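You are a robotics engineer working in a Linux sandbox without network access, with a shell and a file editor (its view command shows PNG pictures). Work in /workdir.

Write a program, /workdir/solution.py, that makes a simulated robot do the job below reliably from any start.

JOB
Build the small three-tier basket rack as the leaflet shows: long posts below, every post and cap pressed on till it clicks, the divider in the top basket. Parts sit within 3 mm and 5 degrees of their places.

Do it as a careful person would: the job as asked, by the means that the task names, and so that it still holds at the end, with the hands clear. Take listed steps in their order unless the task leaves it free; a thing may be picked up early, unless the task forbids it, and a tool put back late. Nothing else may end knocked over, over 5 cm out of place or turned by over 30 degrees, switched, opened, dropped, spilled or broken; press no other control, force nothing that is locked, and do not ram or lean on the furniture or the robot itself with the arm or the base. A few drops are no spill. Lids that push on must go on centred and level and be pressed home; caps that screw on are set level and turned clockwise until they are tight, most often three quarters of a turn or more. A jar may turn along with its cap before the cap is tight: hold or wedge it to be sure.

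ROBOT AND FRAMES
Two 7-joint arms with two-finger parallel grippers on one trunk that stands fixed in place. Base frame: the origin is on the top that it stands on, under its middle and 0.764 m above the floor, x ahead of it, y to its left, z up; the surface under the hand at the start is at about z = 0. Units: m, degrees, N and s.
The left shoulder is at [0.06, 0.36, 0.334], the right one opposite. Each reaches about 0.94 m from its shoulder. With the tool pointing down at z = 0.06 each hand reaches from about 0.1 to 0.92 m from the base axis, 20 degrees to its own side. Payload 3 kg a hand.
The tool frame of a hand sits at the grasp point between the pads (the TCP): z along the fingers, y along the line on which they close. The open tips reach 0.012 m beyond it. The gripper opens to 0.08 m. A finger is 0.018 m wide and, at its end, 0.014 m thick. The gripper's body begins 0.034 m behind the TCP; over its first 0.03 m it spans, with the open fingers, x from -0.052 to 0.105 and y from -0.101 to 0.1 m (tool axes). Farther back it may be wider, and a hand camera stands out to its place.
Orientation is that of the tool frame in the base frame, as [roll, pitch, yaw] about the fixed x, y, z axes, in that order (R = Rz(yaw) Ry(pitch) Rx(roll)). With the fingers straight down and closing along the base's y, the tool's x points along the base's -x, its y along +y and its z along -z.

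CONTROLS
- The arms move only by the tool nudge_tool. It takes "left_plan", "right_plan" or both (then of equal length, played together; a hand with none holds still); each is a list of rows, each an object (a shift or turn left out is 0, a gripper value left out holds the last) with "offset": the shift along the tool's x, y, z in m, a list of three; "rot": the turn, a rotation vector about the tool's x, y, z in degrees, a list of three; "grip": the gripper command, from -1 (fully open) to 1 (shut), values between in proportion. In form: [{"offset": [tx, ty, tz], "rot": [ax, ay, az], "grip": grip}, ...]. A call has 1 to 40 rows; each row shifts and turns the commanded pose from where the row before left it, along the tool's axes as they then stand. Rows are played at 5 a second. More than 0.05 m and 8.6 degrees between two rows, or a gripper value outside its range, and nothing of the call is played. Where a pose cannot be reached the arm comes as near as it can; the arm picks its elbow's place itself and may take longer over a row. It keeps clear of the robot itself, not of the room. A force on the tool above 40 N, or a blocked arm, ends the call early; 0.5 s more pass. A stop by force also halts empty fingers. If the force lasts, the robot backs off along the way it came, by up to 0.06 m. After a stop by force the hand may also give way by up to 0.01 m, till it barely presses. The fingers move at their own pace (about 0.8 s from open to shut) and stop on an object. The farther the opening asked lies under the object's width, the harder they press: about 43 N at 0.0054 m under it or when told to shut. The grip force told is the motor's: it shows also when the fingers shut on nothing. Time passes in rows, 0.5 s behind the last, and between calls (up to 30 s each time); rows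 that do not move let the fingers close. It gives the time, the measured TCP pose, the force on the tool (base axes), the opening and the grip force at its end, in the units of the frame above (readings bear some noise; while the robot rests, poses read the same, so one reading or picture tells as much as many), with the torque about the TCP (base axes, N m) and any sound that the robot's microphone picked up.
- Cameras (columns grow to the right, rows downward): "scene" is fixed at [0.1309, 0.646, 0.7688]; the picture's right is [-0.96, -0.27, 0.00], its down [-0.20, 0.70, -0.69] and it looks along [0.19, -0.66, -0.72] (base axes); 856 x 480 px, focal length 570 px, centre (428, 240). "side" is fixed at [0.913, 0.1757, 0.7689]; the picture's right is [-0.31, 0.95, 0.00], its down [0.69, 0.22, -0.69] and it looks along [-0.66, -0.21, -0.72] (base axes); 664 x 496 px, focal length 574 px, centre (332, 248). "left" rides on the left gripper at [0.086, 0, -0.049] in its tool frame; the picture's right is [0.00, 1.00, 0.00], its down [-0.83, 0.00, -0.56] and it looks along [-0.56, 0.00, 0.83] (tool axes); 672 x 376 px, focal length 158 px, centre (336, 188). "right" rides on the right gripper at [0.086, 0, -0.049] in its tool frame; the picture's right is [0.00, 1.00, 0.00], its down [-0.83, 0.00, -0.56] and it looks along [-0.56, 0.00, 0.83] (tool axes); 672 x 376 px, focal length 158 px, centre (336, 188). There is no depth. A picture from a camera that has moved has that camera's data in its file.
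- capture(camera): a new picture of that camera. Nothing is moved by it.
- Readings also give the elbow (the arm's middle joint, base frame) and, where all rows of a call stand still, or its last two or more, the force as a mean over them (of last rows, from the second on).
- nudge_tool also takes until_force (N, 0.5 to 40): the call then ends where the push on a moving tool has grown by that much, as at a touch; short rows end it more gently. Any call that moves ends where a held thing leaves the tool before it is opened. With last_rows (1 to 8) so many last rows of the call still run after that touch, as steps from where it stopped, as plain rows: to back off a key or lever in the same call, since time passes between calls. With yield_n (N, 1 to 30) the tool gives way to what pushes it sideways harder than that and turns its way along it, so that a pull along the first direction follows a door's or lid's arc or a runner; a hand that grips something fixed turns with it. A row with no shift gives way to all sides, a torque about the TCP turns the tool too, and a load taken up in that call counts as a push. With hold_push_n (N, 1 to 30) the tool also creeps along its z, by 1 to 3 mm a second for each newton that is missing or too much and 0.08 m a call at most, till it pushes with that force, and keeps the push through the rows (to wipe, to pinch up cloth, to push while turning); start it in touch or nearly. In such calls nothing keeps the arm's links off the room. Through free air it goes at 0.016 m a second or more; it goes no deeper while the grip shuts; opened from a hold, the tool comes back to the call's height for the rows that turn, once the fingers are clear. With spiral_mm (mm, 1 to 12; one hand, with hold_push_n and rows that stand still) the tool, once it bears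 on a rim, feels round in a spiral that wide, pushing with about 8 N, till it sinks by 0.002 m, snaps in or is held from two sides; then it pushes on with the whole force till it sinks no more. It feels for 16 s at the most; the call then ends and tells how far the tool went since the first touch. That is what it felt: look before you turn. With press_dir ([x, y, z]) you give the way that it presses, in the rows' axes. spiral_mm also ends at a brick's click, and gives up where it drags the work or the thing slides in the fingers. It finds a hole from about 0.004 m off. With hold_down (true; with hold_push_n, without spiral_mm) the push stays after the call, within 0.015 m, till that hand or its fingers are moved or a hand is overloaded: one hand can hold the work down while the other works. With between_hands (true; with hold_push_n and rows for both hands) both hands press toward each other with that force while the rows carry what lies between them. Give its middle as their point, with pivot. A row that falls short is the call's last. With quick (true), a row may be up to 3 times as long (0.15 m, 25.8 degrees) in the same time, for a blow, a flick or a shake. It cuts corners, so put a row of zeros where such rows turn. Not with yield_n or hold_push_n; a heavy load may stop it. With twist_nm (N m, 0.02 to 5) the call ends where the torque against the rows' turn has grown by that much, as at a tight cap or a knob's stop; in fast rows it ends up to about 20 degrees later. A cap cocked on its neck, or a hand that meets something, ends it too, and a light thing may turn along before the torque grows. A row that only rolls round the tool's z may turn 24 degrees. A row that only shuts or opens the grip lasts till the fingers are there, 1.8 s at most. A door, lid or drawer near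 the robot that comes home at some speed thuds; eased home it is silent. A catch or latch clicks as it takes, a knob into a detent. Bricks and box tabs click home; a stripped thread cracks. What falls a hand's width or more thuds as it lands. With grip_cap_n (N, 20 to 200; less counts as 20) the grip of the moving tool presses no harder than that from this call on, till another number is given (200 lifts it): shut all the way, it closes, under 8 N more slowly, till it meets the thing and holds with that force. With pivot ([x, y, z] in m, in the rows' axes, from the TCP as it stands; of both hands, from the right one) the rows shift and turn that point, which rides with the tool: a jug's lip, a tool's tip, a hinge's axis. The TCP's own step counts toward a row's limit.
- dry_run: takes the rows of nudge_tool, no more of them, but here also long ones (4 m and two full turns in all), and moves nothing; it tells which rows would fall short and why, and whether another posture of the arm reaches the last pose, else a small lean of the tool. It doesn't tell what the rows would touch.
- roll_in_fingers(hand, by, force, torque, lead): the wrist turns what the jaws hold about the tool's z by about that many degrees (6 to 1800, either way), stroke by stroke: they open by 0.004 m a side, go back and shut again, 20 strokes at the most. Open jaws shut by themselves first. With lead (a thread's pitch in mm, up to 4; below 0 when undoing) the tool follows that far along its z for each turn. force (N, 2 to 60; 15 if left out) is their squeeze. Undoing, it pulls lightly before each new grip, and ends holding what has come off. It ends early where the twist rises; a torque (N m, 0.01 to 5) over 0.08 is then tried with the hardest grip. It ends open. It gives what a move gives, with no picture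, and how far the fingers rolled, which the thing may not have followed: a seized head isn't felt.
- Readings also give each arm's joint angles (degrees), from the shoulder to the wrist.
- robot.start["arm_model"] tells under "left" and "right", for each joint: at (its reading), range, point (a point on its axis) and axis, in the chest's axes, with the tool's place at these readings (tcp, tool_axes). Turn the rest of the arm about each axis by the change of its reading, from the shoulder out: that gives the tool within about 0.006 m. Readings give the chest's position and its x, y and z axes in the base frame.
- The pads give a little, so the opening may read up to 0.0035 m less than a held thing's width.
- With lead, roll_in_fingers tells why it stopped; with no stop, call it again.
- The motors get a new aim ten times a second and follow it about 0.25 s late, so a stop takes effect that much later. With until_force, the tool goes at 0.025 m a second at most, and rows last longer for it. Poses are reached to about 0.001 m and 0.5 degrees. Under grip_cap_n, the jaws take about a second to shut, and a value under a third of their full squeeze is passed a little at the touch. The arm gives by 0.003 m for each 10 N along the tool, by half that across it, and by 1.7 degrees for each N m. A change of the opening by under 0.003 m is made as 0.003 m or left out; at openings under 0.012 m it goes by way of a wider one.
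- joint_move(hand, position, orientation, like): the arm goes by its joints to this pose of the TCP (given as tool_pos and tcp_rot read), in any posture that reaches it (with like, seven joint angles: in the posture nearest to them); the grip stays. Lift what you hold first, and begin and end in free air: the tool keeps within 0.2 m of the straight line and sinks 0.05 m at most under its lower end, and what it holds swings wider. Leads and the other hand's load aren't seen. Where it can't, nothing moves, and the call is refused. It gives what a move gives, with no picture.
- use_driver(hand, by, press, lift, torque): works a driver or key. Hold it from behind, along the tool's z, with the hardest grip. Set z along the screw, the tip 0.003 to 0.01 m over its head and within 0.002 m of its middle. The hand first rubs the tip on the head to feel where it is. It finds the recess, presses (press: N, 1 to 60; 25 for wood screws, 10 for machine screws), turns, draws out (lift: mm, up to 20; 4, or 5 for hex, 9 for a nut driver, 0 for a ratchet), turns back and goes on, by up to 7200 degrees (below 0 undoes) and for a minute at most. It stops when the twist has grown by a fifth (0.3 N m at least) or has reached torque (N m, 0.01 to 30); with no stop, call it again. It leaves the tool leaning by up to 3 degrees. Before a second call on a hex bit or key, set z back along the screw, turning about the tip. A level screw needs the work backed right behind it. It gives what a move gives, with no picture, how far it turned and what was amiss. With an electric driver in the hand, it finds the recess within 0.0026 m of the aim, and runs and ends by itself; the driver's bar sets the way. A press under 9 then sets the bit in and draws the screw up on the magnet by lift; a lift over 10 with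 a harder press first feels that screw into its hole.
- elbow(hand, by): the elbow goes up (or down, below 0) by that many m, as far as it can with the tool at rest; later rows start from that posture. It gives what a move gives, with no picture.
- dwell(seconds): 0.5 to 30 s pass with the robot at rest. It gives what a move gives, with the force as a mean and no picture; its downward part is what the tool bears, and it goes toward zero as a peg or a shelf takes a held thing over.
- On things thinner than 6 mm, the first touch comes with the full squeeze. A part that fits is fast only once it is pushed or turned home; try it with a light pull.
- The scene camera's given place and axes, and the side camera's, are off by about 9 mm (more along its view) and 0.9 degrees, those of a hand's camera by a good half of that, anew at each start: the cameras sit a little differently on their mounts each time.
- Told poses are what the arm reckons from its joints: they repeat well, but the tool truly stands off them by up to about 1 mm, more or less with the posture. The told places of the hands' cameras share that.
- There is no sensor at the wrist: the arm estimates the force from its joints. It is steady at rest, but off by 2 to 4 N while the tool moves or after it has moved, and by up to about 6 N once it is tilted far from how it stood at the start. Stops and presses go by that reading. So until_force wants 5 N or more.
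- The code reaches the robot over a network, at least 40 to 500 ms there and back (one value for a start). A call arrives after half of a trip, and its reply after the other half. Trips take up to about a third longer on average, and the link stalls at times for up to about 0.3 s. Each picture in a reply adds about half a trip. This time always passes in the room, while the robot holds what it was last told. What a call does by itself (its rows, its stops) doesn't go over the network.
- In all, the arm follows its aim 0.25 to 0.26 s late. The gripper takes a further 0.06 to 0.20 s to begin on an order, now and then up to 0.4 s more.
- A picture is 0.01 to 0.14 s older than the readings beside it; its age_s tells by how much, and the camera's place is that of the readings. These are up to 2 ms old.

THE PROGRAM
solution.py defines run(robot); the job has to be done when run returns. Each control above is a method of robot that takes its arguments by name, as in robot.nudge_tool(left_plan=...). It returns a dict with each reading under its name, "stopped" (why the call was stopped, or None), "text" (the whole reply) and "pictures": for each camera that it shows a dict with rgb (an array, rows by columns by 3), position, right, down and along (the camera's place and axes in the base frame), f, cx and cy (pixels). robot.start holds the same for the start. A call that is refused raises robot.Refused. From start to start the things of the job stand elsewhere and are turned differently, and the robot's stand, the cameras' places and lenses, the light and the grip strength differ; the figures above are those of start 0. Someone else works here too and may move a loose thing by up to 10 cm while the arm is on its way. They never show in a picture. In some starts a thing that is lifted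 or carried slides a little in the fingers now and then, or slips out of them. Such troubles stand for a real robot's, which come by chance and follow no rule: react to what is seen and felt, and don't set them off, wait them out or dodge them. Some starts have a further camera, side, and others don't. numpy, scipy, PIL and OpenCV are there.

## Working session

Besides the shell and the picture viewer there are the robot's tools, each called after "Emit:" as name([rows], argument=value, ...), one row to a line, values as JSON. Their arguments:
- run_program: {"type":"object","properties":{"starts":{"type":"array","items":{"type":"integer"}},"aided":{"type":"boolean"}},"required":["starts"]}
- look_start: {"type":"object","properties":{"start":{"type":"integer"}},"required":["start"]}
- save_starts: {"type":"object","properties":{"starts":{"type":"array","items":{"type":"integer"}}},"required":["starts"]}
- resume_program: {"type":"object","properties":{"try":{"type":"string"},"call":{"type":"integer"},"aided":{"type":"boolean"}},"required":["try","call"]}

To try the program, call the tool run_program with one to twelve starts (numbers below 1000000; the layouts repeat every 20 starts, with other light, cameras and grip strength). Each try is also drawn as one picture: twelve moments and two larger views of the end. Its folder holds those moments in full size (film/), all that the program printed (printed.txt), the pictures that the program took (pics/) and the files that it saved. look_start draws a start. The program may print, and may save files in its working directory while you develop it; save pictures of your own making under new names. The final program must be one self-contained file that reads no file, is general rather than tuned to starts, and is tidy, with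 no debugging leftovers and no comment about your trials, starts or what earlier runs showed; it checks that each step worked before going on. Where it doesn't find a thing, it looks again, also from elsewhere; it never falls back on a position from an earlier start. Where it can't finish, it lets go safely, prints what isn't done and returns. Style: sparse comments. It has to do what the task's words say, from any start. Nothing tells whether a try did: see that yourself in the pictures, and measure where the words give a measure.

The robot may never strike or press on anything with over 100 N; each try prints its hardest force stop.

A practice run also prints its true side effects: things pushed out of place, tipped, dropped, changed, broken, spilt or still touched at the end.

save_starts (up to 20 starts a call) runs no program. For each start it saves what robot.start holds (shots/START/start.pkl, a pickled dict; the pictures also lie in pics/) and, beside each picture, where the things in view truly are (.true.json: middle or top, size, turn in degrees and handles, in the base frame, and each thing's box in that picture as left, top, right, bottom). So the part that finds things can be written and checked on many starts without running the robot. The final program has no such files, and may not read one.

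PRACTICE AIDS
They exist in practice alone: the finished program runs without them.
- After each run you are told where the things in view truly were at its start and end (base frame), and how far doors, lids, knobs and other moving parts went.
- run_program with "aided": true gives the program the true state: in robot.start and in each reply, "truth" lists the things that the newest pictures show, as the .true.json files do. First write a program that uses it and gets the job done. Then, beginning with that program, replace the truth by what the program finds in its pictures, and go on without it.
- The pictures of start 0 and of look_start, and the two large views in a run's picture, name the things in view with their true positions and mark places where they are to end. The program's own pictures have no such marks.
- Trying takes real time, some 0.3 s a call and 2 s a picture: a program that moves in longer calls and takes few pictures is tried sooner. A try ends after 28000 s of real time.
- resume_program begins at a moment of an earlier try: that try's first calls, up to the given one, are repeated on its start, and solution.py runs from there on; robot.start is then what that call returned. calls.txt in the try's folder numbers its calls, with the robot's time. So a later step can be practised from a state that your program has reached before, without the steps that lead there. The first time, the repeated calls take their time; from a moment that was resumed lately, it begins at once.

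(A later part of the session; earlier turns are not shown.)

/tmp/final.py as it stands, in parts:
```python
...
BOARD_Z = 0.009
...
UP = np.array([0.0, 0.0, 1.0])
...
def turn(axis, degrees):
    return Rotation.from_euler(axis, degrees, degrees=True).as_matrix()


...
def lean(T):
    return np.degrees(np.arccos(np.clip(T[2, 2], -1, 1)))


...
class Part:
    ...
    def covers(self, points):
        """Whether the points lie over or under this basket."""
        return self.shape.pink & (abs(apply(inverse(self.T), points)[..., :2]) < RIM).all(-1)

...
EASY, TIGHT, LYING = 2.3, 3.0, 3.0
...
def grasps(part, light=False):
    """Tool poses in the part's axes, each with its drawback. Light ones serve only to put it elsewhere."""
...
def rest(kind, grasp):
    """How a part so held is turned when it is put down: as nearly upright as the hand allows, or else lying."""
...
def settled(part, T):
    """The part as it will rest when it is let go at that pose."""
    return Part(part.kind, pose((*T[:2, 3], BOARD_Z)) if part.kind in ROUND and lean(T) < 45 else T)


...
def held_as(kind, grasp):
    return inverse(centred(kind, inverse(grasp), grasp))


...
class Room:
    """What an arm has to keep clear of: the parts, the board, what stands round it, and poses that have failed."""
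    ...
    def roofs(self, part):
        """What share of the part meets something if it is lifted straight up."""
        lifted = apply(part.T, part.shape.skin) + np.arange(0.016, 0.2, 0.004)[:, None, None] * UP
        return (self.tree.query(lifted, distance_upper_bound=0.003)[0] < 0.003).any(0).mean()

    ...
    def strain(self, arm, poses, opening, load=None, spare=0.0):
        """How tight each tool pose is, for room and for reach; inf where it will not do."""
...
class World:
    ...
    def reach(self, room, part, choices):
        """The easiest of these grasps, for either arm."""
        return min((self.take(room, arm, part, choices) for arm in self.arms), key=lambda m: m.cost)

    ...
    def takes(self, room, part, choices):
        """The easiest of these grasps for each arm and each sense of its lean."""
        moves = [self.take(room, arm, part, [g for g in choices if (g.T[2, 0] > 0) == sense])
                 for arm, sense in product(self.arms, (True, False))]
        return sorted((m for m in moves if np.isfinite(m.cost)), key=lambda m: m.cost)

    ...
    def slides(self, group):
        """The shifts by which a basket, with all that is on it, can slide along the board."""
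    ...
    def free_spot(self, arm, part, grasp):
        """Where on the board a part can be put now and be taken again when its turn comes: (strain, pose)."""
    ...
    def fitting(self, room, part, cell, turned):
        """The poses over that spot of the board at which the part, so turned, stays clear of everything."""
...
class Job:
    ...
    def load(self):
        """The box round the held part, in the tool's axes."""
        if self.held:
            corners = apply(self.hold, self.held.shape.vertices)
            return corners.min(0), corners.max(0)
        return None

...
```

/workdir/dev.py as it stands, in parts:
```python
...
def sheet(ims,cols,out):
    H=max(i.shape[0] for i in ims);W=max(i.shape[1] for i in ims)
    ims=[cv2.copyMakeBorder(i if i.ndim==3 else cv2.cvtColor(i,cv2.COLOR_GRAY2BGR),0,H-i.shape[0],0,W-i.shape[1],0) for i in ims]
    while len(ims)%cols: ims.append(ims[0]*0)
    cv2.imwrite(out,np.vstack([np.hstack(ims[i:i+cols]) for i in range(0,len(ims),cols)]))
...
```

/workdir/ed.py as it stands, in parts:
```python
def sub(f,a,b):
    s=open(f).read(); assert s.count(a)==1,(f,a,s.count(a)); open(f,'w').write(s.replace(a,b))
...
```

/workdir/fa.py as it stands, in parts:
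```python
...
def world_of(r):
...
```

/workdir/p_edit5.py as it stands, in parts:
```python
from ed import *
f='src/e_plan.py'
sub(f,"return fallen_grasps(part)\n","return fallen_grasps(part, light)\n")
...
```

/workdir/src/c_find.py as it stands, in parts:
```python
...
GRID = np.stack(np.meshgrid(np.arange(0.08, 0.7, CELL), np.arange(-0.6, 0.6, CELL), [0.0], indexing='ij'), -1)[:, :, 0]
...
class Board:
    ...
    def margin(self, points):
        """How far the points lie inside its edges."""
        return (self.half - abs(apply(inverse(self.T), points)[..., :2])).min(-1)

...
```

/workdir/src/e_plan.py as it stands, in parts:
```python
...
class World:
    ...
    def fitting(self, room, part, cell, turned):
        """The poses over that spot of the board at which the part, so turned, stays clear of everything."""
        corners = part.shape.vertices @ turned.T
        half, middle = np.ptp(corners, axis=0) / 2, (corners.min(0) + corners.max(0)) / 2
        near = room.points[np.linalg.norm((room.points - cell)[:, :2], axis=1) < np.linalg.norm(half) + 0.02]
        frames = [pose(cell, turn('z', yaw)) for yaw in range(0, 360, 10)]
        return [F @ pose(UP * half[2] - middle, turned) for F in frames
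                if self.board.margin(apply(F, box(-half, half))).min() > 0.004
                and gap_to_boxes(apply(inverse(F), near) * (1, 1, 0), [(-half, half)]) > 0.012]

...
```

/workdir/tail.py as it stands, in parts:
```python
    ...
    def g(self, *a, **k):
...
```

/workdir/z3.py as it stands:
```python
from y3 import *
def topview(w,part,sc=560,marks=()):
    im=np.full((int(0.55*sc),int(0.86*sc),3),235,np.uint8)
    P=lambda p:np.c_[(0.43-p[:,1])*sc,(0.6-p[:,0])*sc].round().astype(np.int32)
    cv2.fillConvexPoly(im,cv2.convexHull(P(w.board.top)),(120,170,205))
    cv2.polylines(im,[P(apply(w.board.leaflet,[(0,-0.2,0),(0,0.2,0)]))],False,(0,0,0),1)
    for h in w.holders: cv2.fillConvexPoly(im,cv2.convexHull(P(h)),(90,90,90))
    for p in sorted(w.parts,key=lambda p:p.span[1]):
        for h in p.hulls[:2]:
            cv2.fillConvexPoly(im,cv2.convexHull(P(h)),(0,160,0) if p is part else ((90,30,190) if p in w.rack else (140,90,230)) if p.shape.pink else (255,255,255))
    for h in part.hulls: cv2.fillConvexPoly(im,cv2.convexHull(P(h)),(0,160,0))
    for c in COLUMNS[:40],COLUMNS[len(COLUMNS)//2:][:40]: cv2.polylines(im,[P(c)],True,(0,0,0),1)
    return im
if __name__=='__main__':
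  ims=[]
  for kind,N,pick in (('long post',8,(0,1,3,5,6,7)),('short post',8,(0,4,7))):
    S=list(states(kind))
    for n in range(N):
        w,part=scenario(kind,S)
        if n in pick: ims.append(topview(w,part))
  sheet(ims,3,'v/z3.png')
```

```bash
cd /workdir && python3 lg.py 023 61 62 64 66 67 68 69 | cut -c1-420
```

```text
== 023_start61
upd missing [] 
#96 take cap L c1.5 put_down  INJECT cap *thud 
#118 TROUBLE in put_down: left arm: the held thing left the tool upd missing []  lies [('cap', [453, 33, 21], 0)] 
#126 take cap R c3.3 put_down s 
#155 take long post R c1.8  INJECT long post *thud 
#167 TROUBLE in mount: right arm: the held thing left the tool upd missing []  lies [('cap', [453, 34, 21], 0), ('long post', [311, 70, 60], 0)] 
#178 take long post R c1.2 s s ok 
#202 take long post R c2.3  INJECT long post 
#212 TROUBLE in mount: right arm: the held thing left the tool upd missing []  lies [('cap', [453, 34, 21], 0), ('long post', [258, 162, 61], 0)] 
#229 take long post R c2.3 s s s ok  shift by [-68.9  57.9   0. ]  FORCED 
#254 shift footed basket [306.5 -53.   43.6] right cost 0.1 yaw 9  lies [('cap', [453, 34, 21], 0)] 
#274 take long post R c2.4  INJECT long post *thud, thud 
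#289 TROUBLE in mount: right arm: the held thing left the tool upd missing []  lies [('cap', [454, 34, 21], 0), ('long post', [290, -179, 18], 90)] 
#306 take long post L c11.4 s  gripped 14.4 as [ -27.3    0.1   16.7 -103.    58.1  -82.7] s s s ok 
#346 take long post R c3.8 s s s s ok 
#400 press_pair *snap *snap 
#430 press_pair *snap *snap 
Traceback (most recent call last): 
RuntimeError: development stop
end ['  #459 t684 l3']
== 023_start62
upd missing [] 
#102 take cap R c1.3 put_down  INJECT cap 
#113 TROUBLE in put_down: right arm: the held thing left the tool upd missing []  lies [('cap', [417, 38, 20], 0)] 
#127 take long post R c1.8  INJECT long post 
#139 TROUBLE in mount: right arm: the held thing left the tool upd missing []  lies [('cap', [416, 38, 21], 0), ('long post', [257, 185, 60], 0)] 
#156 take cap L c1.5 put_down s 
#183 take long post R c2.2 s[-0.9, -0.1, 2.9, 0.1, -0.8, 0.0] s ok 
#220 take long post R c2.2  INJECT long post *thud 
#230 TROUBLE in mount: right arm: the held thing left the tool upd missing []  lies [('cap', [301, 193, 20], 0), ('long post', [314, 164, 17], 90)] 
#239 shift basket [408.2 261.4  31.7] left cost 2.9 yaw -1 pitch   lies [('cap', [302, 193, 21], 0), ('long post', [315, 164, 18], 90)] 
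#269 take long post R c7.1 s[-5.4, -0.3, 1.1, 0.0, 1.6, 0.2]  gripped 14.4 as [-37.   -0.3  10.2   5.7  91.5   5.9] put_down s[2.2, 0.2, -0.7, -0.0, 0.0, -0.2] upd missing []  lies [('cap', [319, 200, 20], 0), ('long post', [222, 178, 17], 90)] 
#321 take long post R c5.1 s[0.5, -0.1, -2.2, 0.2, -2.1, 0.4]  gripped 14.0 as [-22.9  -0.1  25.   24.2 113.5  15.9] s s s ok 
#351 take long post R c2.6 s s s ok 
#379 take long post R c3.1  INJECT long post 
#392 TROUBLE in mount: right arm: the held thing left the tool upd missing []  lies [('cap', [319, 200, 21], 0), ('long post', [260, 336, 60], 0)] 
#409 take long post R c3.2 s s s ok 
#436 press_pair *snap *snap 
#463 press_pair *snap *snap 
Traceback (most recent call last): 
RuntimeError: development stop
end ['  #492 t842 r3']
== 023_start64
upd missing [] 
#97 take cap R c2.1 put_down  INJECT cap *thud 
#113 TROUBLE in put_down: right arm: the held thing left the tool upd missing []  lies [('cap', [341, 301, 21], 0)] 
#131 take cap L c1.3 put_down s 
#159 take cap R c4.8 put_down s 
#188 take long post R c1.7  INJECT long post *thud 
#203 TROUBLE in mount: right arm: the held thing left the tool upd missing []  lies [('cap', [340, 301, 21], 0), ('long post', [329, 178, 18], 90)] 
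#214 take long post R c10.1 s[0.7, 1.7, -0.6, -0.2, -0.1, -0.8]  gripped 14.4 as [-70.5   1.7  25.2  26.   99.2  20. ] s s ok 
#241 take long post R c2.1 s s s ok 
#270 take long post R c2.7  INJECT long post *thud 
#285 TROUBLE in mount: right arm: the held thing left the tool upd missing []  lies [('cap', [341, 301, 21], 0), ('long post', [256, 211, 61], 0)] 
#298 take long post R c1.9 s s s ok 
#327 take long post R c3.2  INJECT long post *thud 
#339 TROUBLE in mount: right arm: the held thing left the tool upd missing []  lies [('cap', [340, 301, 21], 0), ('long post', [259, 336, 60], 0)] 
#357 take long post R c3.3 s s s ok 
#384 press_pair *snap *snap 
#418 press_pair *snap *snap 
Traceback (most recent call last): 
RuntimeError: development stop
end ['  #441 t801 r3']
== 023_start66
upd missing [] 
#106 take cap R c1.7 put_down  INJECT cap *thud 
#117 TROUBLE in put_down: right arm: the held thing left the tool upd missing []  lies [('cap', [409, 27, 20], 0)] 
#128 take cap R c1.7 put_down s 
#149 take cap L c2.5 put_down s 
#182 take long post R c2.1  INJECT long post *thud 
#202 TROUBLE in mount: right arm: the held thing left the tool upd missing []  lies [('long post', [272, 159, 60], 0)] 
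#214 take long post R c1.3 s s ok 
#238 take long post R c2.1  INJECT long post 
#252 TROUBLE in mount: right arm: the held thing left the tool upd missing []  lies [('long post', [260, 236, 60], 0)] 
#269 take long post R c2.2 s s s ok 
#295 take long post R c2.7  INJECT long post *thud 
#306 TROUBLE in mount: right arm: the held thing left the tool upd missing []  lies [('long post', [303, 312, 39], 64)] 
#322 take long post R c0.9 s[-6.7, -0.2, -6.5, 0.0, -8.1, 0.0]  gripped 14.3 as [-63.3  -0.2  48.3  16.1 120.7   9.1] put_down s[6.9, -0.3, 8.6, 0.0, 7.8, 0.0] upd missing []  lies [('long post', [304, 321, 60], 0)] 
#365 take long post R c3.0 s s s ok 
#394 take long post R c3.2 s s s ok 
#422 press_pair *snap *snap 
#455 press_pair *snap *snap 
Traceback (most recent call last): 
RuntimeError: development stop
end ['  #485 t743 r3']
== 023_start67
upd missing [] 
#93 take cap L c2.4 put_down  INJECT cap 
#114 TROUBLE in put_down: left arm: the held thing left the tool upd missing []  lies [('cap', [402, -80, 20], 0)] 
#129 take cap L c2.5 put_down s 
#152 take cap L c4.9 put_down s 
#174 take cap L c5.4 put_down s 
#195 take long post R c2.2  INJECT long post *thud 
#216 TROUBLE in mount: right arm: the held thing left the tool upd missing []  lies [('long post', [309, 83, 18], 90)] 
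#228 shift footed basket [306.3 -61.6  43.2] left cost 0.0 yaw -8  lies [('long post', [308, 82, 18], 90)] 
#258 take long post R c11.1 s[0.9, 0.0, 5.7, -0.0, 4.9, -0.4]  gripped 14.8 as [-73.9   0.   11.  -32.3  90.9 -30.2] s[-0.6, 2.2, -6.3, -0.1, -4.0, -1.3] s ok 
#299 take long post R c3.6 s s[4.3, -0.6, -1.6, 0.4, 3.1, -0.1] s[3.8, -0.1, -1.5, 0.0, 2.8, -0.0] s[-7.7, 0.1, 2.3, -0.1, -5.6, 0.0] s ok  shift by [68.9 57.9  0. ]  FORCED 
#347 shift footed basket [ 247.9 -111.1   43.1] right cost 0.8 ya upd missing []  lies [('basket', [395, 179, 32], 0)] 
#372 take long post R c2.6  INJECT long post *thud 
#384 TROUBLE in mount: right arm: the held thing left the tool  adopt long post apart 85.8 [-24.2  69.9 -43.4  -0.    0.2] upd missing []  lies [('basket', [395, 179, 32], 0), ('long post', [350, -69, 67], 0)] 
#399 take long post L c0.0 put_down s[0.0, -0.4, 2.0, 0.1, 0.7, -0.0] 
#426 take long post L c2.3 s s s ok 
#448 take long post R c4.3 
Traceback (most recent call last): 
RuntimeError: development time limit
end ['  #465 t849 r1']
== 023_start68
upd missing [] 
#94 take cap R c0.9 put_down  INJECT cap 
#107 TROUBLE in put_down: right arm: the held thing left the tool upd missing []  lies [('cap', [450, 69, 21], 152)] 
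#121 take cap R c1.7 put_down s 
#139 take cap R c2.2 put_down s 
#162 take long post R c1.7  INJECT long post *thud 
#177 TROUBLE in mount: right arm: the held thing left the tool  adopt long post apart 163.1 [-92.8 155.6 -34.2  70.   57.4] upd missing []  lies [('cap', [449, 69, 21], 152), ('long post', [295, 43, 26], 90)] 
#194 take long post R c7.1 s[-0.5, 0.2, -3.3, 0.0, -1.7, -0.0]  gripped 14.4 as [-75.9   0.2   5.9 -40.2  81.7 -41.3] s[1.4, -0.1, 3.3, 0.0, 2.4, -0.0] s ok 
#229 take long post R c2.1 s s s ok  shift by [-57.5 -48.2   0. ]  FORCED 
#258 shift footed basket [309.9  20.   43. ] right cost 0.6 yaw 8  lies [('cap', [450, 69, 22], 152)] 
#287 take cap R c8.1 s[-1.6, 0.0, 1.4, 0.0, -9.9, 0.0]  gripped 17.5 as [  3.6   0.   -0.8  11.  -51.9 -22.3] put_down s[1.4, -0.2, -4.4, 0.0, 10.2, 0.0] upd missing []  lies [('cap', [439, 45, 20], 134)] 
#319 take cap L c7.0 s  gripped 17.5 as [  -6.    -0.1    5.3  -85.3    5.4 -151.3] put_down s[0.6, 0.2, 0.2, -0.0, 2.2, 0.0] upd missing []  lies [('cap', [420, 121, 19], 90)] 
#361 take cap L c2.1 s[-1.7, -0.2, -0.8, -0.0, 0.6, -0.0]  gripped 17.9 as [ -10.2   -0.2    7.  -140.3    0.9 -112. ] put_down 
Traceback (most recent call last): 
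RuntimeError: development time limit
end ['  #371 t850 l3']
== 023_start69
upd missing [] 
#94 take cap L c2.7 put_down  INJECT cap *thud 
#117 TROUBLE in put_down: left arm: the held thing left the tool upd missing []  lies [('cap', [384, -124, 21], 0)] 
#132 take long post R c2.0  INJECT long post *thud 
#154 TROUBLE in mount: right arm: the held thing left the tool upd missing []  lies [('cap', [385, -124, 21], 0), ('long post', [281, 141, 60], 0)] 
#167 take long post R c1.2 s s ok 
#193 take long post R c2.1  INJECT long post *thud 
#204 TROUBLE in mount: right arm: the held thing left the tool upd missing []  lies [('cap', [385, -124, 21], 0), ('long post', [320, 166, 60], 0)] 
#220 take long post R c1.4 s s s ok 
#246 take long post R c2.7  INJECT long post *thud 
#256 TROUBLE in mount: right arm: the held thing left the tool upd missing []  lies [('cap', [385, -123, 21], 0), ('long post', [261, 286, 61], 0)] 
#276 take long post R c2.7 s s s ok 
#299 take long post R c3.2 s s s ok 
#329 press_pair *snap *snap 
#365 press_pair *snap *snap 
Traceback (most recent call last): 
RuntimeError: development stop
end ['  #391 t689 r3']
```

```bash
cd /workdir && cat snaps.py dev.py z8.py z2.py; ls runs/023_start60 runs/023_start60/film
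```

```text
from dev import *
from PIL import Image
import os
def load(run):
    out=[]
    with open(f'/workdir/runs/{run}/snaps.pkl','rb') as f:
        while True:
            try: out.append(pickle.load(f))
            except EOFError: return out
def view_of(run,rec):
    best=None
    for j in glob.glob(f'/workdir/runs/{run}/pics/*_{rec["hand"]}.json'):
        d=json.load(open(j)); d=d.get('camera',d)
        e=np.linalg.norm(np.array(d['position'])-rec['told'][:3,3])+1e-6*abs(int(os.path.basename(j).split('_')[0])-rec['n'])
        if best is None or e<best[0]: best=(e,j,d)
    e,j,d=best; d=dict(d); d['rgb']=np.array(Image.open(j[:-4]+'png').convert('RGB'))
    c=Camera(); c.seat=rec['seat']; c.wood=rec['wood']
    v=View(d,c,rec['opening']); v.file=j; return v
def parts_of(rec):
    P=[]
    for k,T,w in rec['parts']:
        p=Part(k,T.copy()); p.where=w; P.append(p)
    return P
import glob, json, pickle, sys, time
exec(''.join(open(f).read() for f in sorted(glob.glob('/workdir/src/*.py'))))
np.set_printoptions(precision=2,suppress=True,linewidth=170)
NAMES={'small footed basket':'footed basket','small basket':'basket','long post':'long post','short post':'short post','post cap':'cap','basket divider':'divider'}
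def truth_parts(things):
    out=[]
    for t in things:
        k=NAMES.get(t['name'])
        if not k: continue
        x,y,z=t['centre']; f,top=t['foot_top_z']
        if k=='footed basket': T=pose((x,y,top-0.012),turn('z',t['yaw']))
        elif k=='basket': T=pose((x,y,top),turn('z',t['yaw']))
        elif k=='divider': T=pose((x,y,f),turn('z',t['yaw']+90))
        else: T=pose((x,y,f))
        out.append(Part(k,T))
    return out
def truth(s):
    th={}
    for f in glob.glob(f'/workdir/shots/{s%20}/pics/*.true.json'):
        for t in json.load(open(f))['things']: th[(t['name'],tuple(t['centre']))]=t
    return truth_parts(th.values())
def survey_views(s,run='007'):
    data=pickle.load(open(f'/workdir/runs/{run}_start{s}/survey.pkl','rb'))[0]
    cams={'left':Camera(),'right':Camera()}
    vs=[]
    for h,p,o in data:
        v=View(p,cams[h],o); v.hand=h; vs.append(v)
    return vs,cams
def overlay(view,parts,scene=None,sc=2,reach=2,crop=None,flip=True):
    im=cv2.resize(view.rgb[...,::-1].astype(np.uint8),None,fx=sc,fy=sc,interpolation=cv2.INTER_CUBIC)
    allp=[]
    for p in parts:
        e=Edges(view,p,scene or parts,reach)
        if not len(e.points): continue
        px=view.project(apply(p.T,e.points))[0]; allp.append(px)
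        for q,f,w,x in zip(px,e.found,e.weight,e.expected):
            c=(0,255,0) if w>0.3*x else (255,128,0)
            cv2.circle(im,tuple((((q+0.5)*sc-0.5)*16).round().astype(int)),10,c,-1,cv2.LINE_AA,4)
    if crop is not None:
        c=(view.project(np.array(crop[0]))[0]*sc).astype(int); r=crop[1]*sc
        im=cv2.copyMakeBorder(im,r,r,r,r,0); c=np.clip(c,0,[672*sc,376*sc]); im=im[c[1]:c[1]+2*r,c[0]:c[0]+2*r]
    return np.ascontiguousarray(im[::-1,::-1]) if flip else im
def sheet(ims,cols,out):
    H=max(i.shape[0] for i in ims);W=max(i.shape[1] for i in ims)
    ims=[cv2.copyMakeBorder(i if i.ndim==3 else cv2.cvtColor(i,cv2.COLOR_GRAY2BGR),0,H-i.shape[0],0,W-i.shape[1],0) for i in ims]
    while len(ims)%cols: ims.append(ims[0]*0)
    cv2.imwrite(out,np.vstack([np.hstack(ims[i:i+cols]) for i in range(0,len(ims),cols)]))
def show(d): return np.r_[d[:3]*1000,np.degrees(d[3:])]
def rectify(view,T,half=(0.02,0.02),res=0.0001,grid=0.005):
    xs=np.arange(-half[0],half[0]+res/2,res); ys=np.arange(-half[1],half[1]+res/2,res)
    X,Y=np.meshgrid(xs,ys); px=view.project(apply(T,np.stack([X,Y,0*X],-1)))[0]
    im=np.clip(view.read(view.rgb,px,cv2.INTER_CUBIC),0,255)[...,::-1].astype(np.uint8).copy()
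    if grid:
        for x in np.arange(-round(half[0]/grid),round(half[0]/grid)+1)*grid:
            for y in np.arange(-round(half[1]/grid),round(half[1]/grid)+1)*grid:
                cv2.circle(im,(int(round((x+half[0])/res)),int(round((y+half[1])/res))),2 if x==0 and y==0 else 1,(255,255,0),-1)
    return im
from z3 import *
kind=sys.argv[2].replace('_',' '); S=list(states(kind))
for k,n in zip(sys.argv[4::2],sys.argv[5::2]):
    S0=list(states(k))
    for i in range(int(n)): scenario(k,S0)
for i in range(int(sys.argv[3])+1): w,part=scenario(kind,S)
print(part.middle*1000); room=w.room(part); print('roofs',room.roofs(part))
print([(m.arm.name,round(m.cost,1)) for m in w.takes(room,part,[g for g in grasps(part) if g.drawback<LYING])],[(m.arm.name,round(m.cost,1)) for m in w.takes(room,part,grasps(part,True))])
for group in [[p] for p in w.loose if p.shape.pink]+[w.rack]:
    others=[p for p in w.parts if p not in group and p is not part]; R=Room(w.board,others,w.holders)
    print(group[0].kind,R.roofs(part),w.reach(R,part,grasps(part,True)).cost,len(w.slides(group)))
cv2.imwrite('v/z8.png',topview(w,part,900))
from z3 import *
import time
def chain(w,part):
    out=[]; t=time.time(); T=lambda: [f'({time.time()-t:.0f}s)']
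    for n in range(24):
        kind=w.to_do[0][0]; m=None
        if not part.fallen: return True,out+T()
        m=w.rescuing_move(part)
        if not m:
            if kind!=part.kind:
                while w.to_do[0][1]:
                    o=[p for p in w.loose if p.kind==kind]; w.attach(min(o,key=lambda p:abs(p.middle[1]-0.3)),w.to_do[0][1][0])
                w.to_do.pop(0); out.append('|'); continue
            o=[p for p in w.loose if p is not part and p.kind==kind]
            if not o: return False,out+T()
            out.append('.'); w.attach(min(o,key=lambda p:np.linalg.norm(p.middle-w.rack[0].middle)),w.to_do[0][1][0]); continue
        tag=f"{m.arm.name[0]}{m.cost:.1f}p{np.degrees(np.arcsin((m.part.T@m.grasp.T)[2,0])):.0f}"
        if m.spot is None:
            h=held_as(part.kind,m.grasp.T); return True,out+[f'mount{np.degrees(np.arctan2(h[2,0],-h[2,2])):.0f}'+tag]+T()
        by=(m.spot-m.part.T)[:3,3]
        if m.part is not part:
            out.append(f"shift-{'rack' if m.part in w.rack else 'basket'}{(by[:2]*1000).round()}"+tag)
            for p in w.group(m.part): p.T=shifted(p.T,by)
        elif not m.grasp.opening: out.append('roll'+tag); part.T=shifted(part.T,by/2)
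        else:
            out.append(f"{'stand%.0f'%lean(m.spot) if lean(m.spot)<45 else 'lay'}"+tag); m.part.T=settled(part,m.spot).T
    return False,out
if __name__=='__main__':
  ims=[]
  for kind in sys.argv[3:]:
    kind=kind.replace('_',' '); S=list(states(kind)); res=[]
    for n in range(int(sys.argv[2])):
        w,part=scenario(kind,S); w.to_do=[(k,list(T)) for k,T in w.to_do]; at=(part.middle*1000).round(); n0=len(w.rack); ok,out=chain(w,part); res.append(ok)
        print(kind,n0,at,ok,' '.join(out),flush=True)
        if not ok: ims.append(topview(w,part,420)); sheet(list(ims),4,f'v/z2_{sys.argv[3]}.png')
    print(kind,np.mean(res))
runs/023_start60:
calls.txt
film
film.png
log.txt
pics
printed.txt
snaps.pkl
solution.py

runs/023_start60/film:
00_0s.png
01_36s.png
02_61s.png
03_97s.png
04_138s.png
05_200s.png
06_284s.png
07_352s.png
08_485s.png
09_674s.png
10_751s.png
11_851s.png
```

View /workdir/runs/023_start60/film.png

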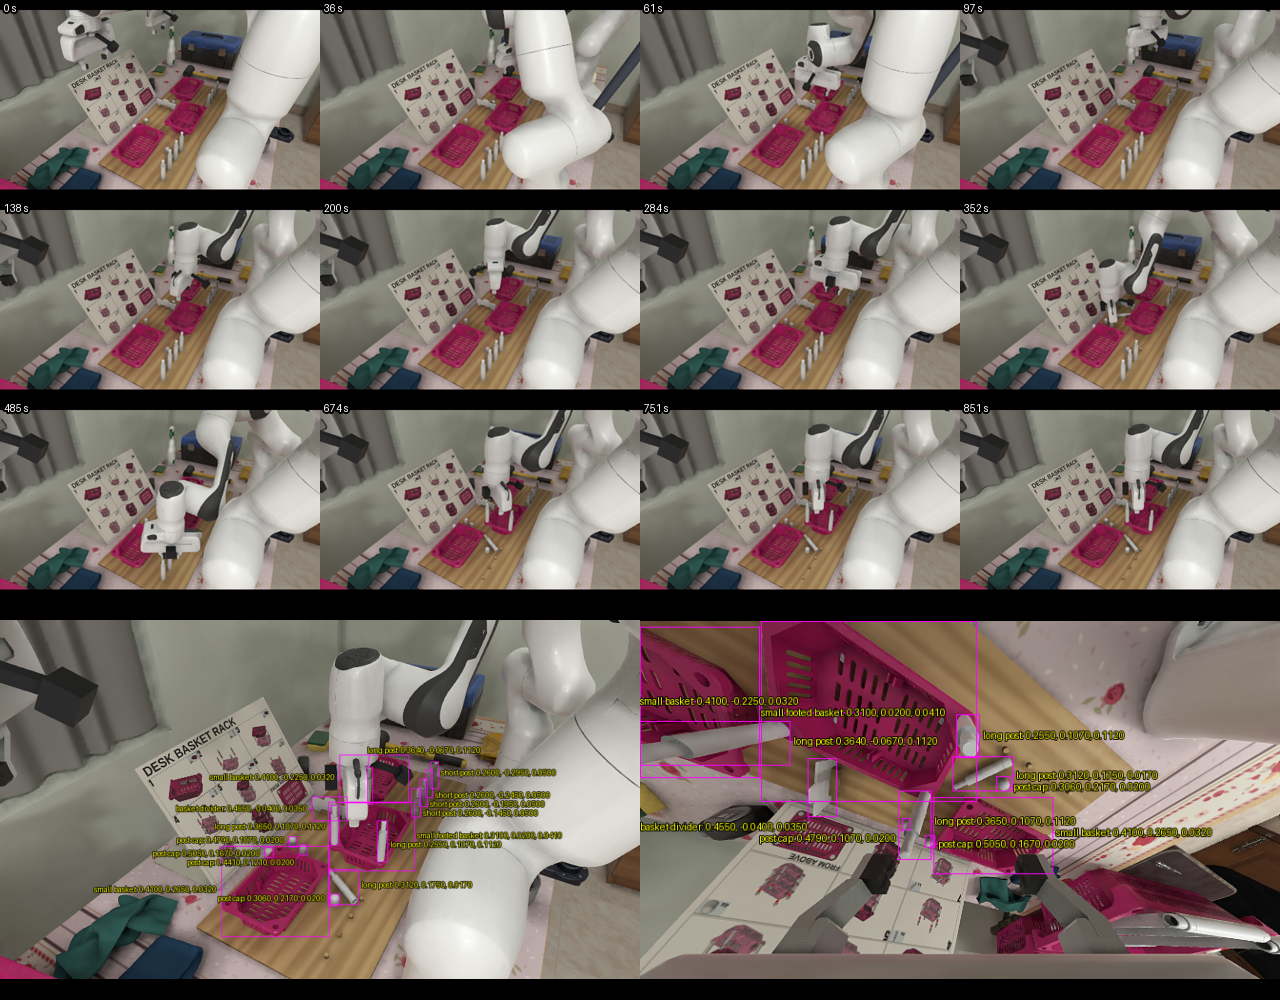

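```bash
cd /workdir && cat z3.py fa.py | head -150
```

```text
from y3 import *
def topview(w,part,sc=560,marks=()):
    im=np.full((int(0.55*sc),int(0.86*sc),3),235,np.uint8)
    P=lambda p:np.c_[(0.43-p[:,1])*sc,(0.6-p[:,0])*sc].round().astype(np.int32)
    cv2.fillConvexPoly(im,cv2.convexHull(P(w.board.top)),(120,170,205))
    cv2.polylines(im,[P(apply(w.board.leaflet,[(0,-0.2,0),(0,0.2,0)]))],False,(0,0,0),1)
    for h in w.holders: cv2.fillConvexPoly(im,cv2.convexHull(P(h)),(90,90,90))
    for p in sorted(w.parts,key=lambda p:p.span[1]):
        for h in p.hulls[:2]:
            cv2.fillConvexPoly(im,cv2.convexHull(P(h)),(0,160,0) if p is part else ((90,30,190) if p in w.rack else (140,90,230)) if p.shape.pink else (255,255,255))
    for h in part.hulls: cv2.fillConvexPoly(im,cv2.convexHull(P(h)),(0,160,0))
    for c in COLUMNS[:40],COLUMNS[len(COLUMNS)//2:][:40]: cv2.polylines(im,[P(c)],True,(0,0,0),1)
    return im
if __name__=='__main__':
  ims=[]
  for kind,N,pick in (('long post',8,(0,1,3,5,6,7)),('short post',8,(0,4,7))):
    S=list(states(kind))
    for n in range(N):
        w,part=scenario(kind,S)
        if n in pick: ims.append(topview(w,part))
  sheet(ims,3,'v/z3.png')
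from snaps import *
def world_of(r):
    st=pickle.load(open('shots/0/start.pkl','rb'))
    class L: reply=st
    arms=[]
    for d in r['arms']:
        a=Arm.__new__(Arm); vars(a).update(d); a.link=L; a.camera=Camera(); vars(a.camera).update(d['camera']); arms.append(a)
    w=World(arms); w.board=Board.__new__(Board); vars(w.board).update(r['board']); w.to_do=r['to_do']
    for (k,T,where),x in zip(r['parts'],r['extra']):
        p=Part(k,T.copy()); vars(p).update(x); p.where=where; (w.rack if where=='rack' else w.loose).append(p)
    return w
if __name__=='__main__':
  for run,i in (('016_start7',102),('016_start8',104),('016_start11',95),('016_start4',91),('016_start10',88)):
    r=load(run)[i]; w=world_of(r); T=r['told']@inverse(CAMERA); T[2,3]=0.068 if 'trouble' in r['tag'] else 0.061; a=w.arms[0]
    q,J,A,room=a.solve([T]); print(run,'leaflet',show(difference(w.board.leaflet,np.eye(4))).round(),'q',q[0].round())
    R=w.room()
    for n,p in (('wrist',J[0,4]),('j7',J[0,6]),('heel',T[:3,3]-0.207*T[:3,2]),('fore.3',J[0,4]*.7+J[0,3]*.3)):
        print('   ',n,(p*1000).round(),'to parts',round(R.tree.query(p)[0]*1000),'to leaflet',round(-apply(inverse(w.board.leaflet),p)[0]*1000))
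```

```bash
cd /workdir && cat y3.py; cat > a1.py <<'E'
from z3 import *
def last_world(run,n=None):
    R=load(run); r=[x for x in R if n is None or x['n']<=n][-1]; w=world_of(r); w.holders=r['holders']; return w
if __name__=='__main__':
  ims=[]
  for run,n in (('023_start60',None),('023_start63',None),('023_start71',193)):
    w=last_world(run,n); part=[p for p in w.loose if p.fallen and p.kind=='long post'][0]
    room=w.room(part); print(run,part.middle*1000,part.T[:3,2],'roofs',room.roofs(part))
    A=w.takes(room,part,[g for g in grasps(part) if g.drawback<LYING]); B=w.takes(room,part,grasps(part,True))
    print([(m.arm.name,round(m.cost,1)) for m in A],[(m.arm.name,round(m.cost,1)) for m in B])
    for m in A+B:
        T=part.T@m.grasp.T; h=held_as(part.kind,m.grasp.T)
        print('  ',m.arm.name,'pitch',np.degrees(np.arcsin(T[2,0])).round(),'grasp z',m.grasp.T[2,3].round(3),'rest',lean(rest(part.kind,h)),w.free_spot(m.arm,part,m.grasp.T)[0])
    for group in [[p] for p in w.loose if p.shape.pink]+[w.rack]:
        others=[p for p in w.parts if p not in group and p is not part]; R=Room(w.board,others,w.holders)
        print(group[0].kind,R.roofs(part),w.reach(R,part,grasps(part,True)).cost,len(w.slides(group)))
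    ims.append(topview(w,part,700))
  sheet(ims,2,'v/a1.png')
E
time python3 a1.py
```

```text
from fa import *
rng=np.random.default_rng(int(sys.argv[1]))
RUNS=['021_start%d'%s for s in (40,56,58,52,42,43)]
def states(kind):
    for run in RUNS:
      R=load(run)
      for i,r in enumerate(R):
        if r['tag']=='take' and any(k==kind and w=='held' for k,T,w in r['parts']):
            nxt=[q for q in R[i+1:] if q['tag']=='let_go'][0]
            a=[T for k,T,w in r['parts'] if w=='held'][0][:3,3]; z=[x for x in nxt['arms'] if x['name']==nxt['arm']][0]['aim'][:3,3]
            yield r,a,z
def scenario(kind,S):
    r,a,z=S[rng.integers(len(S))]; w=world_of(r); w.holders=r['holders']; part=[p for p in w.loose if p.where=='held'][0]; room=w.room(part)
    while True:
        c=a+(z-a)*rng.uniform(0,1)**1.5+rng.normal(size=3)*0.045; R=turn('z',rng.uniform(0,360))@turn('y',90)
        ax=c+np.outer(np.linspace(-0.5,0.5,7)*LENGTH[kind],R[:,2]); c[2]=w.board.ground(ax).max()+RADIUS[kind]
        part.T=pose(c-R[:,2]*LENGTH[kind]/2,R); sk=apply(part.T,part.shape.skin)
        if room.tree.query(sk)[0].min()<0.003 or apply(inverse(w.board.leaflet),sk)[:,0].max()>0: continue
        if any((p.shape.pink and p.span[0]<0.02 and (abs(apply(inverse(p.T),sk)[:,:2])<(0.085,0.053)).all(1).any()) for p in w.parts): continue
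        return w,part
def feasible(w,part,skews,tips,opening,pitches=(-25,-12,0,15,30,45),rolls=(0,),on_top=False):
    k=part.kind; hs=[0.011] if k=='cap' else np.linspace(0.008,LENGTH[k]-SPIGOT-0.006,5).tolist()+[LENGTH[k]-0.01]*on_top
    ahead=np.degrees(np.arctan2(part.T[1,2],part.T[0,2])); room=w.room(part)
    P=[pose(apply(part.T,UP*z)+UP*(overreach(p)+t-RADIUS[k]+abs(np.sin(np.radians(ro)))*(opening/2+0.0145)),pointing(ahead+s+side,p,ro)) for z,s,side,p,t,ro in product(hs,skews,(0,180),pitches,tips,rolls)]
    return any(np.isfinite(room.easiest(a,P,opening)[0]) for a in w.arms)
if __name__=='__main__':
  for kind in sys.argv[3:]:
    kind=kind.replace('_',' '); S=list(states(kind)); res=[]
    for n in range(int(sys.argv[2])):
        w,part=scenario(kind,S)
        if kind=='cap':
            a=feasible(w,part,range(0,180,15),[0.0015],0.032); b=a or feasible(w,part,range(0,180,10),[0.0015,0.006],0.030)
            c=b or feasible(w,part,range(0,180,10),[0.0015],0.030,rolls=(-10,10)); d=c
        else:
            a=feasible(w,part,(0,-20,20,-40,40),[0.0015],0.044); b=a or feasible(w,part,(0,-10,10),[0.0015,0.0055],0.028) or feasible(w,part,(-20,20,-30,30,-40,40),[0.0055],0.044)
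            c=b or feasible(w,part,(-50,50,-60,60),[0.0055],0.068); d=c
        e=d or feasible(w,part,range(0,180,10),[2*RADIUS[kind]],0.0,(-35,-25,-12,0,15,30,45,60),on_top=True)
        f=e or feasible(w,part,range(0,180,10),[2*RADIUS[kind]],0.0,(-25,0,30),rolls=(-20,20),on_top=True)
        res.append((a,b,c,e,f,w.board.margin(part.middle)>0))
    print(kind,'base,tips,skew/roll,touch,touch+roll,onboard',np.mean(res,0))Traceback (most recent call last):
  File "/workdir/a1.py", line 1, in <module>
    from z3 import *
  File "/workdir/z3.py", line 1, in <module>
    from y3 import *
  File "/workdir/y3.py", line 2, in <module>
    rng=np.random.default_rng(int(sys.argv[1]))
                                  ~~~~~~~~^^^
IndexError: list index out of range

real	0m1.706s
user	0m0.892s
sys	0m0.204s
```

View /workdir/v/a1.png

```text
The path /workdir/v/a1.png does not exist. Please provide a valid path.
```

```bash
cd /workdir && time python3 a1.py 0
```

```text
023_start60 [312.31 175.24  16.81] [ 0.86 -0.52  0.  ] roofs 0.0
[] [('right', np.float64(10.5))]
   right pitch -0.0 grasp z 0.01 rest 89.99999999991 inf
basket 0.0 10.48118751241493 41
basket 0.0 7.917533616021598 30
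footed basket 0.0 7.015915583577241 31
023_start63 [221.12 203.65  18.19] [-0.26 -0.97  0.  ] roofs 0.0
[] [('right', np.float64(6.5)), ('right', np.float64(7.1)), ('left', np.float64(9.7))]
   right pitch 15.0 grasp z 0.053 rest 89.99999999990999 inf
   right pitch -12.0 grasp z 0.053 rest 89.99999999990999 inf
   left pitch 45.0 grasp z 0.032 rest 89.99999999990999 inf
basket 0.0 6.549174268763762 34
basket 0.0 6.549174268763762 46
footed basket 0.0 0.7437535127166951 31Traceback (most recent call last):
  File "/workdir/a1.py", line 7, in <module>
    w=last_world(run,n); part=[p for p in w.loose if p.fallen and p.kind=='long post'][0]
                              ~~~~~~~~~~~~~~~~~~~~~~~~~~~~~~~~~~~~~~~~~~~~~~~~~~~~~~~~^^^
IndexError: list index out of range

real	0m24.408s
user	0m23.434s
sys	0m0.103s
```

View /workdir/v/a1.png

```text
The path /workdir/v/a1.png does not exist. Please provide a valid path.
```

```bash
cd /workdir && cat > a2.py <<'E'
from a1 import *
ims=[]
for run,n in (('023_start60',None),('023_start63',None)):
    w=last_world(run,n); part=[p for p in w.loose if p.fallen and p.kind=='long post'][0]
    room=w.room(part); B=w.takes(room,part,grasps(part,True)); m=B[0]; im=topview(w,part,700); sc=700
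    P=lambda p:np.c_[(0.43-p[:,1])*sc,(0.6-p[:,0])*sc].round().astype(np.int32)
    held=held_as(part.kind,m.grasp.T); turned=rest(part.kind,held)
    choices=grasps(settled(part,turned),False); e=min(g.drawback for g in choices); print(len(choices),e); choices=[g for g in choices if g.drawback<e+1.2]; print(len(choices))
    cells=GRID[::10,::10].reshape(-1,3)+UP*BOARD_Z
    free=(w.board.margin(cells)>0.018)&(cKDTree(room.points[:,:2]).query(cells[:,:2])[0]>0.026)
    cells=cells[free&~np.any([p.covers(cells) for p in w.parts if p is not part],axis=0)]
    for cell in cells:
        spots=w.fitting(room,part,cell,turned[:3,:3]); col=(120,120,120)
        if spots:
            c=room.strain(m.arm,[T@held for T in spots],0.032); col=(0,0,255)
            if np.isfinite(c).any():
                col=(255,0,0)
                ok=[np.isfinite(w.reach(room,settled(part,spots[i]),choices).cost) for i in np.flatnonzero(np.isfinite(c))[::2]]
                if any(ok): col=(0,200,0)
        cv2.circle(im,tuple(P(cell[None])[0]),3,col,-1)
    ims.append(im)
sheet(ims,2,'v/a1.png')
E
time python3 a2.py 0
```

```text
472 1.6571268390644975e-17
60
474 1.5173055646343948e-16
60
real	0m7.603s
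user	0m7.264s
sys	0m0.124s
```

View /workdir/v/a1.png

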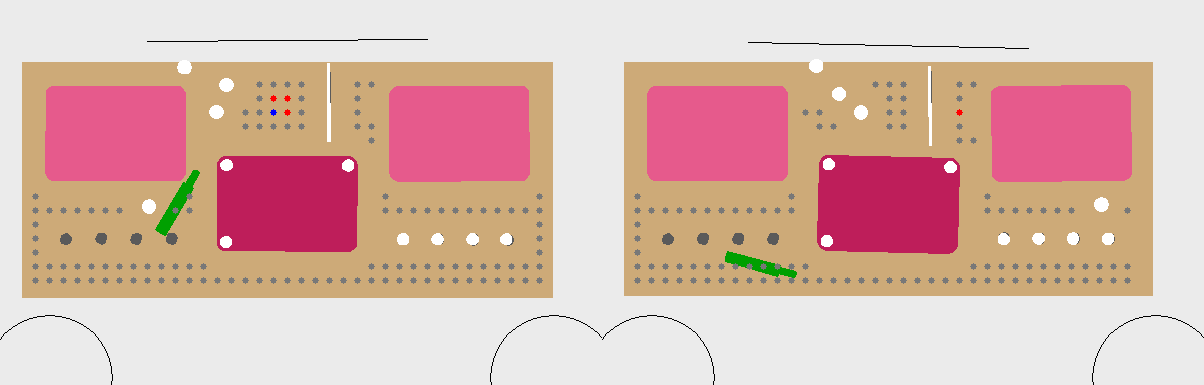

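```bash
cd /workdir && cat ed.py && python3 - <<'E'
from ed import *
sub('src/e_plan.py','''        corners = part.shape.vertices @ turned.T
''','''        turned = turn('z', -np.degrees(np.arctan2(turned[1, 2], turned[0, 2]))) @ turned
        corners = part.shape.vertices @ turned.T
''')
E
python3 a2.py 0; sed -i "s/('023_start71',193)/('023_start71',200)/" a1.py; time python3 a1.py 0
```

```text
def sub(f,a,b):
    s=open(f).read(); assert s.count(a)==1,(f,a,s.count(a)); open(f,'w').write(s.replace(a,b))
def between(f,a,b,new):
    s=open(f).read(); assert s.count(a)==1,(f,a,s.count(a)); i=s.index(a); j=s.index(b,i+1) if b else len(s)
    open(f,'w').write(s[:i]+new+s[j:])
472 1.6571268390644975e-17
60
474 1.5173055646343948e-16
60
023_start60 [312.31 175.24  16.81] [ 0.86 -0.52  0.  ] roofs 0.0
[] [('right', np.float64(10.5))]
   right pitch -0.0 grasp z 0.01 rest 89.99999999991 inf
basket 0.0 10.48118751241493 41
basket 0.0 7.917533616021598 30
footed basket 0.0 7.015915583577241 31
023_start63 [221.12 203.65  18.19] [-0.26 -0.97  0.  ] roofs 0.0
[] [('right', np.float64(6.5)), ('right', np.float64(7.1)), ('left', np.float64(9.7))]
   right pitch 15.0 grasp z 0.053 rest 89.99999999990999 inf
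   right pitch -12.0 grasp z 0.053 rest 89.99999999990999 4.746969934123394
   left pitch 45.0 grasp z 0.032 rest 89.99999999990999 inf
basket 0.0 6.549174268763762 34
basket 0.0 6.549174268763762 46
footed basket 0.0 0.7437535127166951 31
023_start71 [284.82   2.55  27.32] [-0.06 -1.    0.  ] roofs 0.0
[] []
basket 0.0 inf 18
basket 0.0 inf 41
footed basket 0.0 1.4472076976815904 20
real	0m39.369s
user	0m38.516s
sys	0m0.087s
```

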